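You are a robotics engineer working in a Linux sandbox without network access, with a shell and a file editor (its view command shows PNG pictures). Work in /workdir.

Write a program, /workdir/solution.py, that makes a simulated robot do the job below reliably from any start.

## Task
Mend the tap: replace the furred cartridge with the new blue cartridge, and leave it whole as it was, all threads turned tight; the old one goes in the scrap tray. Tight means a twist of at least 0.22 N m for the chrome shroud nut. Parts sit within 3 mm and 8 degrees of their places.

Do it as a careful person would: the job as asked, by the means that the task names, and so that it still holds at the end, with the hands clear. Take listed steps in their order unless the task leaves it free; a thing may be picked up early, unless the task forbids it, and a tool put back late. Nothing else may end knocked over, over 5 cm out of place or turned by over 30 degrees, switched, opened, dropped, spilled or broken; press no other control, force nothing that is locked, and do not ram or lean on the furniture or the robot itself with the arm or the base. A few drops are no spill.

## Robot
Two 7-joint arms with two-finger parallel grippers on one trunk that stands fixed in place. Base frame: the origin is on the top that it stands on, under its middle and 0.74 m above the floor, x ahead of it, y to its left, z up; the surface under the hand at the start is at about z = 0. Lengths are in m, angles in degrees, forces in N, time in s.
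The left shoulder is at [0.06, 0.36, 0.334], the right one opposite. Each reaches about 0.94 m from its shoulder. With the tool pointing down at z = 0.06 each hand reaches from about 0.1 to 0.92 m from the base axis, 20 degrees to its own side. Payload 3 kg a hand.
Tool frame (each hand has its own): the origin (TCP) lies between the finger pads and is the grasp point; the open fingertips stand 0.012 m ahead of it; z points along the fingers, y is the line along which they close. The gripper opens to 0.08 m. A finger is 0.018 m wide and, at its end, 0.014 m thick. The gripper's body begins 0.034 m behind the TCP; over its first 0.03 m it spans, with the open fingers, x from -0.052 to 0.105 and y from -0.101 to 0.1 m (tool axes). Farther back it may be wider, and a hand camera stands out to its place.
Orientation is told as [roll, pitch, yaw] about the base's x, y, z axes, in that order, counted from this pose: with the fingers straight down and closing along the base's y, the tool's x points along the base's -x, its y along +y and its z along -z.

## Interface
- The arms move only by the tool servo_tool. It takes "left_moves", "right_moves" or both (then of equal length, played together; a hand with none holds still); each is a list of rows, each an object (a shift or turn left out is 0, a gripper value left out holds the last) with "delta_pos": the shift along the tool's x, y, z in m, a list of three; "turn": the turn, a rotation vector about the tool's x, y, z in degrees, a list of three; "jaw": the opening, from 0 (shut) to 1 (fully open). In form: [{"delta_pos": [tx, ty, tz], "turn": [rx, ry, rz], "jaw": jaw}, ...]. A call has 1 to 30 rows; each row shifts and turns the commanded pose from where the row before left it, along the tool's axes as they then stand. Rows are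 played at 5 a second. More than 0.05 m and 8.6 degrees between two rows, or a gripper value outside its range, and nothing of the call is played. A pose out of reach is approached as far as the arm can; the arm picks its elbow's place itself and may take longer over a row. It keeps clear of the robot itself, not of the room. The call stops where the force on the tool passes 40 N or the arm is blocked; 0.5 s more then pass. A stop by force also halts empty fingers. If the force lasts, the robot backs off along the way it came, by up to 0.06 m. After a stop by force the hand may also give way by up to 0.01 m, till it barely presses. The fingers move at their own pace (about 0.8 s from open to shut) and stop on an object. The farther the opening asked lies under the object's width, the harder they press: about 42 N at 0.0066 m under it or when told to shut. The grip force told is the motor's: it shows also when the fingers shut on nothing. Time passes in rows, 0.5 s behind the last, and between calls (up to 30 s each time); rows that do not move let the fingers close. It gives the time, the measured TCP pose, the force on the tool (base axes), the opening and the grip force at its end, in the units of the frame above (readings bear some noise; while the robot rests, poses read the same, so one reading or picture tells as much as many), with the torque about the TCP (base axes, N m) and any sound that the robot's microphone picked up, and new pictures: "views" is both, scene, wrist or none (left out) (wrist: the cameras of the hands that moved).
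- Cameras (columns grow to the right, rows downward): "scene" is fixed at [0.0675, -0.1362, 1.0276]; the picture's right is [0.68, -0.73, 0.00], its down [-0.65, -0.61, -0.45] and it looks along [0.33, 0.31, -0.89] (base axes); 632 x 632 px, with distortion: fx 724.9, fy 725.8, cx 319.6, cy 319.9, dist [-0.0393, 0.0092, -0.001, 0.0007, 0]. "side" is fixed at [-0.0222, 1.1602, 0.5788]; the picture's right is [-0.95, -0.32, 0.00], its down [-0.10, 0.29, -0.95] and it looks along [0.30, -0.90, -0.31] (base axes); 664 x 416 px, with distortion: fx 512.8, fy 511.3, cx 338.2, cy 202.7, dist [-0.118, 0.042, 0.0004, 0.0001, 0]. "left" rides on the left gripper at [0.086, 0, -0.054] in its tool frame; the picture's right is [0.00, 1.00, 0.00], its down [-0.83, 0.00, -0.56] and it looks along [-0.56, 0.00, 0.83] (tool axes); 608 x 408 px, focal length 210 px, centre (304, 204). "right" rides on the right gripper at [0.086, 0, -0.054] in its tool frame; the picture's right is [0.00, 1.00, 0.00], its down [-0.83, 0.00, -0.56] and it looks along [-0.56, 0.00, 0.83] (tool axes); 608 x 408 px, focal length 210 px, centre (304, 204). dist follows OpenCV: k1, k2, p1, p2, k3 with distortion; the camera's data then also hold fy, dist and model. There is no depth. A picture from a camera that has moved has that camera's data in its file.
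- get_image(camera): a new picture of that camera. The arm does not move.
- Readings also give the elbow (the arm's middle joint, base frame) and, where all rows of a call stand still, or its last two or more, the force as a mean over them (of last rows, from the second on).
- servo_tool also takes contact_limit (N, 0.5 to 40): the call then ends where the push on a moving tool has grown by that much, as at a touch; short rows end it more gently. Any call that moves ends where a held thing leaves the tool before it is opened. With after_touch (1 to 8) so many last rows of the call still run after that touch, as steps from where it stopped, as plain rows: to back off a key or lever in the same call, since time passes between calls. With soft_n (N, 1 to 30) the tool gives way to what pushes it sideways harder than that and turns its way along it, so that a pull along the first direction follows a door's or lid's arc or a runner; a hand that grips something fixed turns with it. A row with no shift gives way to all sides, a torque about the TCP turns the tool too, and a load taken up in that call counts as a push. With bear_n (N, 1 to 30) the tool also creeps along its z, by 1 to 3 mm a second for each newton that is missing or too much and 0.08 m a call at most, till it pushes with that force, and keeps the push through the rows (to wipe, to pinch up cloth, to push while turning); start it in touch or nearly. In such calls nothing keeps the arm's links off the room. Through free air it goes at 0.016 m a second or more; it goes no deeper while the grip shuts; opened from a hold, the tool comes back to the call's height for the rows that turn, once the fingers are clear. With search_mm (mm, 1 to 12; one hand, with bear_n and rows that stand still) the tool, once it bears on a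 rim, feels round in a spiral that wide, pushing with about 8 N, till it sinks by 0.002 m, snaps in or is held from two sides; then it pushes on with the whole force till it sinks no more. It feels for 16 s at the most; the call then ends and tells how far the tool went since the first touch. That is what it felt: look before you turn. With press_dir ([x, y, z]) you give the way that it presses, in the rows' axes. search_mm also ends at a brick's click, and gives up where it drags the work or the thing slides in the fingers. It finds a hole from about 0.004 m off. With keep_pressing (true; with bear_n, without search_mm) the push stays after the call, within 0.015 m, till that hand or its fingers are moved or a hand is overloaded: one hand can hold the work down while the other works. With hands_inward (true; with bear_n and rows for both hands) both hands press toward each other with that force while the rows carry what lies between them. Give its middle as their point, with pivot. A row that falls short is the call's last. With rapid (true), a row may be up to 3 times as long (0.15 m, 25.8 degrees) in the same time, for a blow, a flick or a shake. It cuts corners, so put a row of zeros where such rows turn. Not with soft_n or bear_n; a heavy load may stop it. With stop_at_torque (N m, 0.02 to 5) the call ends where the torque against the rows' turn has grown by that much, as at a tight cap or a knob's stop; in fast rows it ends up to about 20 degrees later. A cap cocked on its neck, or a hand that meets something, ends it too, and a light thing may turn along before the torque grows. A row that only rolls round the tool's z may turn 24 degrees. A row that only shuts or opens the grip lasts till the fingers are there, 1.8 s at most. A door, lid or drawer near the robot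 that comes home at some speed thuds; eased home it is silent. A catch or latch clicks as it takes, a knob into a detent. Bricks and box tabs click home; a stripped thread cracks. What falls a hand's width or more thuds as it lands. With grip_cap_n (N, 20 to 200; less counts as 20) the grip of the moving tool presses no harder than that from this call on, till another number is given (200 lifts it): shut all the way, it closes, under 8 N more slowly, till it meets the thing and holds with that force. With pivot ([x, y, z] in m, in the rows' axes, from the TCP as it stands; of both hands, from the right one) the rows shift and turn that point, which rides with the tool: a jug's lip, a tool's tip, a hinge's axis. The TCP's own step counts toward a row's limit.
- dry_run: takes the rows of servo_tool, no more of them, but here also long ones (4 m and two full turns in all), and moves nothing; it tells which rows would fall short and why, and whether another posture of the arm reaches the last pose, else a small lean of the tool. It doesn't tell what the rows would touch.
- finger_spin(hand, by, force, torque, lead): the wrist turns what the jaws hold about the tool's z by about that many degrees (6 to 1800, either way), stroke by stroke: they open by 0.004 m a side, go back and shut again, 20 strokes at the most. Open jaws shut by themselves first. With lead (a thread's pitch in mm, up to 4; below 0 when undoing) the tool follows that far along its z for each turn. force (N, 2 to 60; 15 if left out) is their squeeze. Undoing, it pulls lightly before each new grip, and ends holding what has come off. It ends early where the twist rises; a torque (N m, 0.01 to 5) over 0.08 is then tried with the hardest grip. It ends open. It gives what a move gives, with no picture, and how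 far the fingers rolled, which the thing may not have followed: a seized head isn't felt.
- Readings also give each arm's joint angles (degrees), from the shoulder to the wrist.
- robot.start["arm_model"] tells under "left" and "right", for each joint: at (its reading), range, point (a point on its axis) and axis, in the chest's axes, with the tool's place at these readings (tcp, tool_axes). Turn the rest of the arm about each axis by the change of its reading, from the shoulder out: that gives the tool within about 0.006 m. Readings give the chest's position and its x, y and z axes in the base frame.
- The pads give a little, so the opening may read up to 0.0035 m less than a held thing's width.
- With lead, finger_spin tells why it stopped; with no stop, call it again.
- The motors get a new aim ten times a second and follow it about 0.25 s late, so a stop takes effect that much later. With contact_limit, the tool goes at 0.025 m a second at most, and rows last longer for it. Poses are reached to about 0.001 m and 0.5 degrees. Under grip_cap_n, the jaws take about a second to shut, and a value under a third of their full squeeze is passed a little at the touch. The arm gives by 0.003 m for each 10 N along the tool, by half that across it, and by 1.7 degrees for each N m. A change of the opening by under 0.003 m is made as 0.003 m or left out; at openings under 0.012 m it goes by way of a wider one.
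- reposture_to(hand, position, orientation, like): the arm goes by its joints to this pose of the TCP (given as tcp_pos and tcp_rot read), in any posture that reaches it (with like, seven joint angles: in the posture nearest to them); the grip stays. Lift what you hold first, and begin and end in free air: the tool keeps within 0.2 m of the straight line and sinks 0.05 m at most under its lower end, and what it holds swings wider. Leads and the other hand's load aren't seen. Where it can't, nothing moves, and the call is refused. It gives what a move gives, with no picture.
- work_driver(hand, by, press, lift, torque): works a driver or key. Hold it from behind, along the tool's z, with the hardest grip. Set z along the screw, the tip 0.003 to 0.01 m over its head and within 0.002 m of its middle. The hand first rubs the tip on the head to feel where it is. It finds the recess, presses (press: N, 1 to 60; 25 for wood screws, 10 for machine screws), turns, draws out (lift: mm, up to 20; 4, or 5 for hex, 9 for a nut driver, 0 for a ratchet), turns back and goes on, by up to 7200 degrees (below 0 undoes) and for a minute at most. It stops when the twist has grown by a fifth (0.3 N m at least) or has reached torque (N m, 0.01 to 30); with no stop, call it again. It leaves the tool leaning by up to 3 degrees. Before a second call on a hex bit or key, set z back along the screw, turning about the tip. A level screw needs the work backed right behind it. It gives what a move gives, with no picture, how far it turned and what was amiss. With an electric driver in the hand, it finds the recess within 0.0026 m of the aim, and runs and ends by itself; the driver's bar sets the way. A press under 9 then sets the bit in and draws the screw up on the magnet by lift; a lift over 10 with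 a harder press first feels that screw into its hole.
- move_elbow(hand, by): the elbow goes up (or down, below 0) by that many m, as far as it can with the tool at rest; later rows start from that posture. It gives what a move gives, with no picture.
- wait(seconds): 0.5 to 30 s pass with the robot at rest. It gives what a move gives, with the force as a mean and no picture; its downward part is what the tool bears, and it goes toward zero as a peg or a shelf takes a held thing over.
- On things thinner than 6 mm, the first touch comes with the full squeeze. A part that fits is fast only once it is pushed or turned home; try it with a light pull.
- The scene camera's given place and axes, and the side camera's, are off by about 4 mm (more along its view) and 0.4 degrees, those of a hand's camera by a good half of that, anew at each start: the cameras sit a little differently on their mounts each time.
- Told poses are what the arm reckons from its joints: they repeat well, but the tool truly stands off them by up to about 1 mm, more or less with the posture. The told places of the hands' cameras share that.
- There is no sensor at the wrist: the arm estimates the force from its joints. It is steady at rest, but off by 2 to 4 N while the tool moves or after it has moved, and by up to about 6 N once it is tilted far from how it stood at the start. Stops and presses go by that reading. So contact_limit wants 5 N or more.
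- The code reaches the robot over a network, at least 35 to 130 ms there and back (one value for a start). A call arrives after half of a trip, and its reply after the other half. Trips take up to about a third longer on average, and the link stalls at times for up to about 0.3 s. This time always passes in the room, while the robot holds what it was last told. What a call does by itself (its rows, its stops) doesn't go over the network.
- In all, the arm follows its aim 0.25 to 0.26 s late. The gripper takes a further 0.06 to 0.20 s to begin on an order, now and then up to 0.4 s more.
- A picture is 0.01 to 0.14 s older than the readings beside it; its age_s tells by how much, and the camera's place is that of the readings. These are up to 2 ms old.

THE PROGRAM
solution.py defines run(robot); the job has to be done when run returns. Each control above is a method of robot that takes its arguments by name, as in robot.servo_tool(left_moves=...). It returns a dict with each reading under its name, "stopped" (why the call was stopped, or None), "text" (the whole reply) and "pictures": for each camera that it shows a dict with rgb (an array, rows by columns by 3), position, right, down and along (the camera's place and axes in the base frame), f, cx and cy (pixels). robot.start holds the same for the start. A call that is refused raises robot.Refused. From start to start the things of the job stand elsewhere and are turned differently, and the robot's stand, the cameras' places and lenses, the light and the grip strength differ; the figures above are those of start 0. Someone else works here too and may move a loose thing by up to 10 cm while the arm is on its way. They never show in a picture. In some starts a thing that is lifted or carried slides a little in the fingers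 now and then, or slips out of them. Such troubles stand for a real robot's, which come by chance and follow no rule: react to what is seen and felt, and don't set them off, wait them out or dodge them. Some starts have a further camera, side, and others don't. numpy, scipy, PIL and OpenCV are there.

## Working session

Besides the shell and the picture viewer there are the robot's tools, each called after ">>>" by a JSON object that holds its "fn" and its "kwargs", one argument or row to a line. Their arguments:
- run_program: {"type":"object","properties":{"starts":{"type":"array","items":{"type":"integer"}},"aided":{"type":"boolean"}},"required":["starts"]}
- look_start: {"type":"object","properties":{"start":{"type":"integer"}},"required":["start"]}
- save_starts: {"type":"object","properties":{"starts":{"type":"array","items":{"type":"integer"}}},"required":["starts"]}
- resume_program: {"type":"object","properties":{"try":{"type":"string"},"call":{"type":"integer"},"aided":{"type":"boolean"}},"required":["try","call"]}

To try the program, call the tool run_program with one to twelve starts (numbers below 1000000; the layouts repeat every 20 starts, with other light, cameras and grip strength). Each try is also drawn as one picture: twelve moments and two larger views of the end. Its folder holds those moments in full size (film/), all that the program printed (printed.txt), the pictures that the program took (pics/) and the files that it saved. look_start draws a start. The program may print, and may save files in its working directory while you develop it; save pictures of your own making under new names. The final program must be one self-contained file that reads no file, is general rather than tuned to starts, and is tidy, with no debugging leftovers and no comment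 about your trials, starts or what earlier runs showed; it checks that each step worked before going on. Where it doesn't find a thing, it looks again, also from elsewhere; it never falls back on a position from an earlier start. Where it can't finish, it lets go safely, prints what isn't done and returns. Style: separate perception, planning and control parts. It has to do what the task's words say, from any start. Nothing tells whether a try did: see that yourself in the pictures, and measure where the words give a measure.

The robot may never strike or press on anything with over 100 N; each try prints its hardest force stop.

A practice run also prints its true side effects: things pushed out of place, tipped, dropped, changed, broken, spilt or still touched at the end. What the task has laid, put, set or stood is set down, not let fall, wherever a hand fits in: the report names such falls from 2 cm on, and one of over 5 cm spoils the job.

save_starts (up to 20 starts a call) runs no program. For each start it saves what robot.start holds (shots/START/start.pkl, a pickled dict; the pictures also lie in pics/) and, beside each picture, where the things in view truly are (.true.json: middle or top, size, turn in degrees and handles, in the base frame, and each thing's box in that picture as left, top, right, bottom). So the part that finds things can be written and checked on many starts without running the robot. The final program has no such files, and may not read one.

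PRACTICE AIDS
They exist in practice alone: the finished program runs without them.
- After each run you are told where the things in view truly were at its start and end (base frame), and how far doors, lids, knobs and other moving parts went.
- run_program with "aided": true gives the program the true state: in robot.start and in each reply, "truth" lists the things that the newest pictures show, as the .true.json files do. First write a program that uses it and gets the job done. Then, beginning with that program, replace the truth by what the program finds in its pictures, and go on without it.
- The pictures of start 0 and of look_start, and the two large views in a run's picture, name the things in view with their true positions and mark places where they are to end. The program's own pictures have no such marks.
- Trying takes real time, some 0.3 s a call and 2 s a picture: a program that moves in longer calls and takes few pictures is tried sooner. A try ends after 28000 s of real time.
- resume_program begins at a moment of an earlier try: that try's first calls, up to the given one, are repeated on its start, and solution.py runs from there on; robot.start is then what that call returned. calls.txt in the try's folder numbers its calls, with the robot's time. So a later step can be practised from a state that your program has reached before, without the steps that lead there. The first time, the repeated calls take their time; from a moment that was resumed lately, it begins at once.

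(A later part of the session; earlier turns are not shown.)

View /workdir/v/ends_077.png

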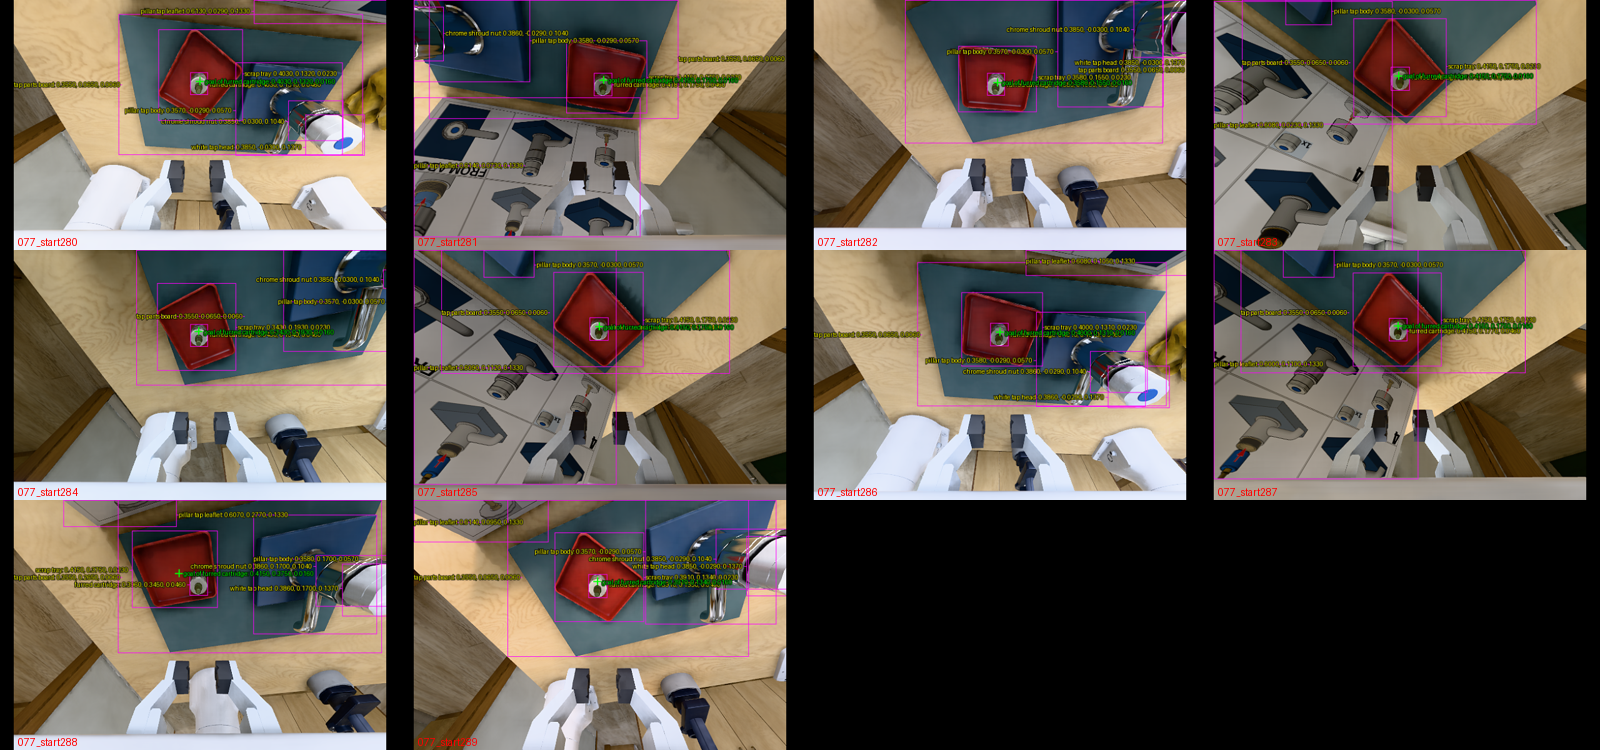

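View /workdir/runs/077_start288/film.png

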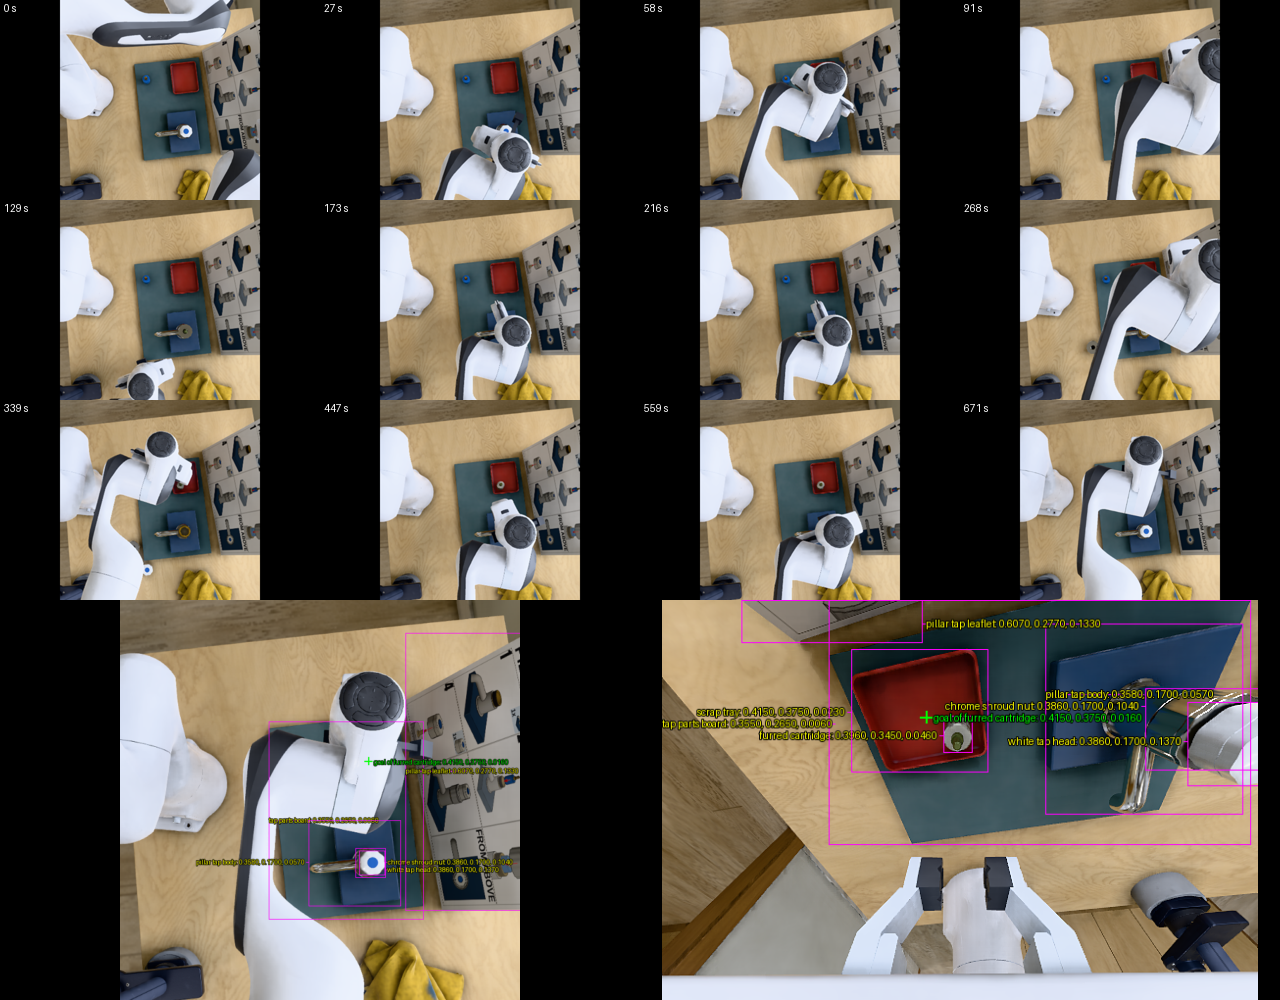

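```bash
cd /workdir; sed -n 1,420p solution.py
```

```text
"""Mend the tap: head off, shroud nut off, furred cartridge into the scrap tray,
blue cartridge in, nut tight, head pressed home.

The right hand does the work and finds everything with its own camera.
Lengths are in metres, angles in degrees, places in the base frame.
"""
from collections import defaultdict
from contextlib import suppress
from dataclasses import dataclass, field, replace
from functools import cache
from itertools import islice, product

import cv2
import numpy as np
from scipy.optimize import least_squares
from scipy.spatial.transform import Rotation

# ======================================================================
# Geometry and the sizes of things
# ======================================================================

UP = np.array([0.0, 0.0, 1.0])
EAST, NORTH = np.eye(3)[:2]

BOARD_SIZE, BOARD_TOP = (0.26, 0.38), 0.012
PLATE_SIZE, PLATE_TOP = (0.11, 0.15), 0.034        # the tap's foot
SPOUT_SIZE, SPOUT_TOP = (0.108, 0.02), 0.083
TRAY_SIZE, TRAY_FLOOR, TRAY_RIM = (0.12, 0.10), 0.016, 0.034
TAP_RADIUS, TAP_TOP = 0.026, 0.151
THREAD_PITCH = 0.0015


def unit(v):
    return v / np.maximum(np.linalg.norm(v, axis=-1, keepdims=True), 1e-9)


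def wrap(angle, period=360.0):
    return (angle + period / 2) % period - period / 2


def heading(v):
    return np.degrees(np.arctan2(v[..., 1], v[..., 0]))


def direction(yaw):
    a = np.radians(yaw)
    return np.stack([np.cos(a), np.sin(a), np.zeros_like(a)], -1)


def apart(p, q):
    """Distance as seen from above."""
    return np.hypot(p[..., 0] - q[..., 0], p[..., 1] - q[..., 1])


def at_height(p, z):
    p = np.array(p, float)
    p[..., 2] = z
    return p


def grid(*axes):
    return np.stack(np.meshgrid(*axes, indexing="ij"), -1).reshape(-1, len(axes))


def square_of_points(centre, reach, step):
    side = np.arange(-reach, reach + 1e-9, step)
    return centre + grid(side, side, [0.0])


CELL = 0.003
MAP = grid(-0.1 + CELL * np.arange(300), -0.5 + CELL * np.arange(400), [0.0]).reshape(300, 400, 3)


def on_map(cells, points):
    """What the cells of a map of the table hold under these points."""
    index = np.rint((points[..., :2] - MAP[0, 0, :2]) / CELL).astype(int)
    return cells[index[..., 0].clip(0, len(MAP) - 1), index[..., 1].clip(0, MAP.shape[1] - 1)]


@dataclass(frozen=True)
class Pose:
    """Where a round part is: its middle, the way its top points, and how well that fits the pictures."""
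    centre: np.ndarray
    axis: np.ndarray = field(default_factory=UP.copy)
    score: float = 0.0

    @property
    def lean(self):
        return float(np.degrees(np.arccos(np.clip(self.axis[2], -1, 1))))


@dataclass(frozen=True)
class Rectangle:
    centre: np.ndarray
    yaw: float
    size: tuple

    def local(self, p):
        return (p - self.centre) @ direction(self.yaw + np.array([0.0, 90.0])).T

    def outside(self, p):
        """How far p lies outside, seen from above; negative inside."""
        return (np.abs(self.local(p)) - np.array(self.size) / 2).max(-1)



# ======================================================================
# Perception
# ======================================================================

ROWS_ABOVE_FINGERS, ALL_ROWS = 255, 378
LIKENESS, CERTAINTY = 0.3, 0.34           # the scores at which a part counts as seen, and as seen beyond doubt
WOOD = np.array([200.0, 171.0, 127.0])    # the table's colour in plain light
NEAR_TABLE = grid(np.arange(0.05, 0.53, 0.006), np.arange(-0.41, 0.52, 0.006), [0.0])[None]


def to_hsv(rgb):
    return np.moveaxis(cv2.cvtColor(rgb / 255, cv2.COLOR_RGB2HSV), -1, 0)


def board_colour(h, s, v):
    return (h > 150) & (h < 208) & (s > 0.12) & (v < 0.75)


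def table_colour(h, s, v):
    return (h > 15) & (h < 65) & (s > 0.12) & (s < 0.58) & (v > 0.4)


def tray_colour(h, s, v):
    return ((h > 325) | (h < 16)) & (s > 0.42) & (v > 0.15)


def blue_colour(h, s, v):
    return (h > 200) & (h < 235) & (s > 0.55) & (v > 0.2)


def furred_colour(h, s, v):
    return s < 0.48


def cap_colour(h, s, v):
    return (h > 195) & (h < 290) & (s > 0.2)


def white_colour(h, s, v):
    return (s < 0.25) & (v > 0.42)


def chrome_colour(h, s, v):
    return (s < 0.27) | (v < 0.15)


def any_colour(h, s, v):
    return np.ones_like(h, bool)


class View:
    """A picture of the hand camera. Only its upper rows count: the hand hides the rest."""

    def __init__(self, picture, mount, rows=ROWS_ABOVE_FINGERS):
        self.rgb = np.array(picture["rgb"], np.float32)
        self.rows = rows
        self.focal = float(picture["f"])
        self.middle = np.array([picture["cx"], picture["cy"]], np.float32)
        self.told_place = np.array(picture["position"], float)
        self.told_axes = np.array([picture["right"], picture["down"], picture["along"]], float)
        self.remount(mount)
        self.rgb *= self.balance()
        self.hsv = to_hsv(cv2.GaussianBlur(self.rgb[:rows], (0, 0), 0.8))
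        self._edges = {}

    def remount(self, mount):
        """Correct the told camera pose by a shift and a turn in the camera's own axes."""
        self.place = self.told_place + mount[:3] @ self.told_axes
        self.axes = Rotation.from_rotvec(mount[3:]).as_matrix() @ self.told_axes

    def balance(self):
        """The gains that take out the picture's colour cast and dimness, as judged by the table's wood."""
        pixels = self.sample(self.rgb[:ROWS_ABOVE_FINGERS], self.project(NEAR_TABLE))
        h, s, v = to_hsv(pixels)
        wood = pixels[(h > 20) & (h < 55) & (s > 0.22) & (s < 0.58) & (v > 0.25) & (v < 0.99)]
        if len(wood) < 300:
            return 1.0
        green = wood[:, 1:2]
        return WOOD / np.median(wood / green, 0) / np.clip(np.median(green), WOOD[1] / 1.5, WOOD[1])

    def project(self, points):
        q = (points - self.place.astype(points.dtype)) @ self.axes.T.astype(points.dtype)
        return q[..., :2] / np.maximum(q[..., 2:], 1e-3) * self.focal + self.middle

    def shows(self, points, border=0):
        u, v = np.moveaxis(self.project(points), -1, 0)
        return (u > border) & (u < self.rgb.shape[1] - border) & (v > border) & (v < self.rows - border)

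    @staticmethod
    def sample(image, pixels):
        """The image's values at a table of pixels; zero beyond its border."""
        pixels = np.ascontiguousarray(pixels, np.float32)
        return np.concatenate([cv2.remap(image, pixels[i:i + 30000], None, cv2.INTER_LINEAR)
                               for i in range(0, len(pixels), 30000)])

    def coloured(self, colour, points):
        """How much each of a table of points has that colour, from 0 to 1."""
        return self.sample(colour(*self.hsv).astype(np.float32), self.project(points))

    def edges(self, blur):
        """Each pixel's edge direction as a doubled-angle vector, about 1 long on any clear edge."""
        if blur not in self._edges:
            tone = cv2.GaussianBlur(np.log(self.rgb[:self.rows] + 25), (0, 0), 0.7)
            gx, gy = cv2.Sobel(tone, -1, 1, 0, scale=1 / 8), cv2.Sobel(tone, -1, 0, 1, scale=1 / 8)
            xx, yy, xy = (gx * gx).mean(2), (gy * gy).mean(2), (gx * gy).mean(2)
            ridge = cv2.dilate(xx + yy, np.ones((3, 3))) + 0.03 ** 2
            vectors = np.dstack([yy - xx, -2 * xy]) / ridge[..., None]
            self._edges[blur] = cv2.GaussianBlur(vectors, (0, 0), blur) * np.float32(np.hypot(1, blur))
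        return self._edges[blur]

    def along_edges(self, points, tangents, weights, blur):
        """For each row of points: how well the curve through them follows the picture's edges."""
        pixels = self.project(points)
        x, y = np.moveaxis(self.project(points + np.float32(1e-3) * tangents) - pixels, -1, 0)
        length = np.hypot(x, y) + 1e-9
        edge = self.sample(self.edges(blur), pixels)
        agreement = (edge[..., 0] * (x * x - y * y) + edge[..., 1] * 2 * x * y) / length
        return (agreement * weights).sum(1) / ((length * weights).sum(1) + 1e-9)


class Outline:
    """The edges of a turned shape: a stack of drums (from, to, radius) and circles (height, radius) on its ends."""
    FLANK, RIM, CIRCLE = range(3)

    def __init__(self, drums, circles=(), spacing=0.004):
        def ring(height, radius, kind, facing, gap):
            count = max(6, round(2 * np.pi * radius / gap))
            return [(height, radius, 2 * np.pi * (i + 0.5) / count, kind, facing) for i in range(count)]

        points = ring(drums[0][0], drums[0][2], self.RIM, -1, spacing)
        for low, high, radius in drums:
            count = max(2, round((high - low) / spacing))
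            points += [(low + (high - low) * (i + 0.5) / count, radius, side, self.FLANK, 0)
                       for i in range(count) for side in (-1, 1)]
            points += ring(high, radius, self.RIM, 1, spacing)
        for height, radius in circles:
            points += ring(height, radius, self.CIRCLE, np.sign(height), spacing / 2)
        self.height, self.radius, self.angle, self.kind, self.facing = np.array(points, np.float32).T

    def match(self, view, centres, axes, blur):
        """How well the outline follows the view's edges in each of many poses."""
        centres = np.asarray(centres, np.float32)
        axes = np.broadcast_to(np.asarray(axes, np.float32), centres.shape)
        to_eye = view.place.astype(np.float32) - centres
        eye_height = (to_eye * axes).sum(-1, keepdims=True)
        to_eye = to_eye - eye_height * axes
        eye_range = np.linalg.norm(to_eye, axis=-1, keepdims=True) + 1e-6
        near = (to_eye / eye_range)[:, None]
        axes = axes[:, None]
        across = np.cross(axes, near)
        grazing = np.minimum(self.radius / eye_range, 1)
        flank = self.kind == self.FLANK
        cos = np.where(flank, grazing, np.cos(self.angle))[..., None]
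        sin = np.where(flank, self.angle * np.sqrt(1 - grazing ** 2), np.sin(self.angle))[..., None]
        faces_eye = self.facing * (eye_height - self.height) > 0.15 * eye_range
        visible = np.where(flank, grazing < 1, faces_eye | ((self.kind == self.RIM) & (cos[..., 0] > grazing)))
        points = centres[:, None] + self.height[:, None] * axes + self.radius[:, None] * (cos * near + sin * across)
        tangents = np.where(flank[:, None], axes, cos * across - sin * near)
        return view.along_edges(points, tangents, visible, blur)


class Part:
    """A round part of the tap. Heights count along its axis from its middle; the first drum is its body."""

    def __init__(self, name, drums, circles, colour, seat, grip, proud=0.0, lobes=0, capped=False, mounted=None):
        self.name, self.drums, self.colour, self.lobes, self.capped = name, drums, colour, lobes, capped
        self.seat = seat                    # height of its middle over the table when it is home
        self.proud = proud                  # how much higher it rests before it is turned or pressed home
        self.grip = grip                    # where the hand takes it from above
        self.radius, self.half = drums[0][2], -drums[0][0]
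        self.rims = [(height, radius) for *ends, radius in drums for height in ends] + circles
        self.shoulder = seat + max(h for h, radius in self.rims if radius > 0.008)      # its top, spindle aside
        self.outline = Outline(drums, circles)
        self.sketch = Outline(drums, circles, spacing=0.009)
        self.mounted = mounted or self.outline

    def extent(self, axis):
        """How far it reaches below its middle with its top pointing that way."""
        level = np.hypot(axis[0], axis[1])
        return max(radius * level - h * axis[2] for h, radius in self.rims)

    def width(self, axis, across):
        """Its width in the direction across, with its top pointing along axis."""
        sine = np.clip(axis @ across, -1, 1)
        return sum(self.extent([np.sqrt(1 - sine ** 2), 0, side * sine]) for side in (-1, 1))

    def match(self, views, centres, axes, blur, outline=None):
        """How much the views look like this part in each of many poses."""
        centres, axes = np.asarray(centres, np.float32), np.asarray(axes, np.float32)
        return np.mean([(outline or self.outline).match(view, centres, axes, blur)
                        - self.miscoloured(view, centres, axes) for view in views], 0)

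    def miscoloured(self, view, centres, axes):
        """A penalty where the body lacks its colour, or the cap shows on the wrong end."""
        body = centres + axes * np.float32(np.mean(self.drums[0][:2]))
        skin = body[:, None] + (0.65 * self.radius * direction(np.arange(0, 360, 45))).astype(np.float32)
        most = 0.1 if self.colour is chrome_colour else 1.0         # chrome may mirror any colour
        penalty = np.clip(0.6 * (0.6 - view.coloured(self.colour, skin).mean(1)), 0, most)
        if self.capped:
            facing = (unit(view.place - centres) * axes).sum(-1, keepdims=True)
            cap = view.coloured(cap_colour, (centres + np.sign(facing) * self.half * axes)[:, None])
            penalty += 0.2 * ((np.abs(facing) > 0.2) * np.abs(cap - (facing > 0)))[:, 0]
        return penalty


SPINDLE = [(0.006, 0.015, 0.0055), (0.015, 0.03, 0.0038)]
CARTRIDGE = [(-0.03, 0.006, 0.0139)] + SPINDLE
CARTRIDGE_IN_TAP = Outline([(-0.006, 0.006, 0.0139)] + SPINDLE)
NUT_ON_TAP = Outline([(0.0135, 0.0145, 0.0243)], [(0.0142, 0.0074)])     # its flank mirrors the tap's foot

HEAD = Part("head", [(-0.0145, 0.013, 0.0205)], [(0.0147, 0.0088)], white_colour,
            seat=0.1365, grip=0.002, proud=0.001, lobes=8, capped=True)
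NUT = Part("shroud nut", [(-0.0145, 0.0145, 0.0245)], [(0.0138, 0.0068), (-0.0145, 0.0195)], chrome_colour,
           seat=0.1045, grip=0.0075, proud=0.0046, lobes=12, mounted=NUT_ON_TAP)
OLD = Part("furred cartridge", CARTRIDGE, [], furred_colour, seat=0.108, grip=0.0085, mounted=CARTRIDGE_IN_TAP)
NEW = Part("blue cartridge", CARTRIDGE, [], blue_colour, seat=0.108, grip=0.0075, mounted=CARTRIDGE_IN_TAP)
BORE = Part("empty bore", [(-0.006, 0.006, 0.0185)], [(0.006, 0.0148)], any_colour, seat=0.096, grip=0.0)


def coloured_rectangles(view, colour, size, height):
    """The view's patches of that colour, laid on that height, as rectangles of that size, each with its misfit."""
    mask = (view.coloured(colour, at_height(MAP, height)) > 0.5).astype(np.uint8)
    mask = cv2.morphologyEx(mask, cv2.MORPH_OPEN, np.ones((3, 3)))
    contours, _ = cv2.findContours(mask, cv2.RETR_EXTERNAL, cv2.CHAIN_APPROX_SIMPLE)
    for contour in sorted(contours, key=cv2.contourArea, reverse=True)[:4]:
        (i, j), sides, yaw = cv2.minAreaRect(np.ascontiguousarray(contour[..., ::-1]))
        for found, turn in ((sides, 0), (sides[::-1], 90)):
            yield (np.abs((np.array(found) + 1) * CELL - size).max(),
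                   Rectangle(MAP[0, 0] + CELL * np.array([i, j, 0]), yaw + turn, size))


def find_rectangle(views, colour, size, height):
    """The patch of that colour that is most like a rectangle of that size, as a mean over the views; or None."""
    fits = [fit for view in views for fit in coloured_rectangles(view, colour, size, height) if fit[0] < 0.013]
    if not fits:
        return None
    _, best = min(fits, key=lambda fit: fit[0])
    alike = [patch for _, patch in fits
             if apart(patch.centre, best.centre) < 0.02 and abs(wrap(patch.yaw - best.yaw, 180)) < 10]
    yaw = best.yaw + np.mean([wrap(patch.yaw - best.yaw, 180) for patch in alike])
    return Rectangle(np.mean([patch.centre for patch in alike], 0), wrap(yaw, 180), size)


def find_plain(views, board):
    """Which cells of the map show plain board or plain table in at least one view."""
    edge = board.outside(MAP)
    floor = at_height(MAP, np.where(edge < 0, BOARD_TOP, 0.0))
    plain = np.abs(edge) < 0.01
    for view in views:
        plain |= np.where(edge < 0, view.coloured(board_colour, floor), view.coloured(table_colour, floor)) > 0.5
    return cv2.medianBlur(plain.astype(np.uint8), 5) > 0


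def refine(score, pose, shifts, turns=()):
    """Climb score(centres, axes, blur) from a pose that may vary by about these shifts and rotation vectors."""
    rng = np.random.default_rng(0)
    shifts, turns = np.reshape(shifts, (-1, 3)), np.reshape(turns, (-1, 3))
    count = 60 * (len(shifts) + len(turns))
    for scale, blur in ((1, 1.5), (0.7, 1.5), (0.4, 0.9), (0.25, 0.6), (0.12, 0.6), (0.06, 0.6)):
        steps = scale * rng.normal(size=(count, len(shifts) + len(turns)))
        steps[0] = 0
        centres = pose.centre + steps[:, :len(shifts)] @ shifts
        axes = Rotation.from_rotvec(steps[:, len(shifts):] @ turns, degrees=True).apply(pose.axis)
        scores = score(centres, axes, blur)
        best = scores.argmax()
        pose = Pose(centres[best], axes[best], float(scores[best]))
    return pose


def fit_on_tap(part, views, near, reach, rises=(0.0,)):
    """The best fit of the part upright on a tap within reach of that place, at these heights over its seat."""
    def score(centres, axes, blur):
        return part.match(views, centres, axes, blur, part.mounted)

    points = square_of_points(near, reach, 0.0015 if reach < 0.03 else 0.003)
    points = np.concatenate([at_height(points, part.seat + rise) for rise in rises])
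    return refine(score, Pose(points[score(points, UP, 1.5).argmax()]), [0.0015 * EAST, 0.0015 * NORTH])


def fit_loose(part, views, points, floors, count):
    """So many fits of the part standing or lying at these points, each on its floor; the best first."""
    def score(centres, axes, blur):
        return part.match(views, centres, axes, blur)

    ways_up = [UP] + [-UP] * (part.half < part.radius) + list(direction(np.arange(0, 360, 15)))
    centres = np.array([at_height(points, floors + part.extent(axis)) for axis in ways_up])
    scores = np.array([part.match(views, c, axis, 1.5, part.sketch) for c, axis in zip(centres, ways_up)])
    fits = []
    for _ in range(count):
        way, i = np.unravel_index(scores.argmax(), scores.shape)
        pose = Pose(centres[way, i], ways_up[way])
        fits.append(refine(score, pose, [0.002 * EAST, 0.002 * NORTH], [6 * UP] if abs(pose.axis[2]) < 0.5 else []))
        alike = np.array(ways_up) @ pose.axis > 0.7
        scores[np.ix_(alike, apart(points, pose.centre) < 0.012)] = -1
    return sorted(fits, key=lambda fit: -fit.score)


def fit_again(part, views, pose, reach):
    """The best fit of the part at the same height and in the same attitude, within reach of that pose."""
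    def score(centres, axes, blur):
        return part.match(views, centres, axes, blur)

    points = square_of_points(pose.centre, reach, 0.0015)
    best = Pose(points[score(points, pose.axis, 1.5).argmax()], pose.axis)
    return refine(score, best, [0.001 * EAST, 0.001 * NORTH])


def fit_askew(part, views, pose):
    """The best fit near that pose for a part that may lean on something."""
    level = unit(np.cross(pose.axis, UP if abs(pose.axis[2]) < 0.9 else EAST))
    turns = [12 * level, 12 * np.cross(level, pose.axis)]
    for _ in range(2):
        pose = refine(lambda *poses: part.match(views, *poses), pose, 0.003 * np.eye(3), turns)
    return pose
```

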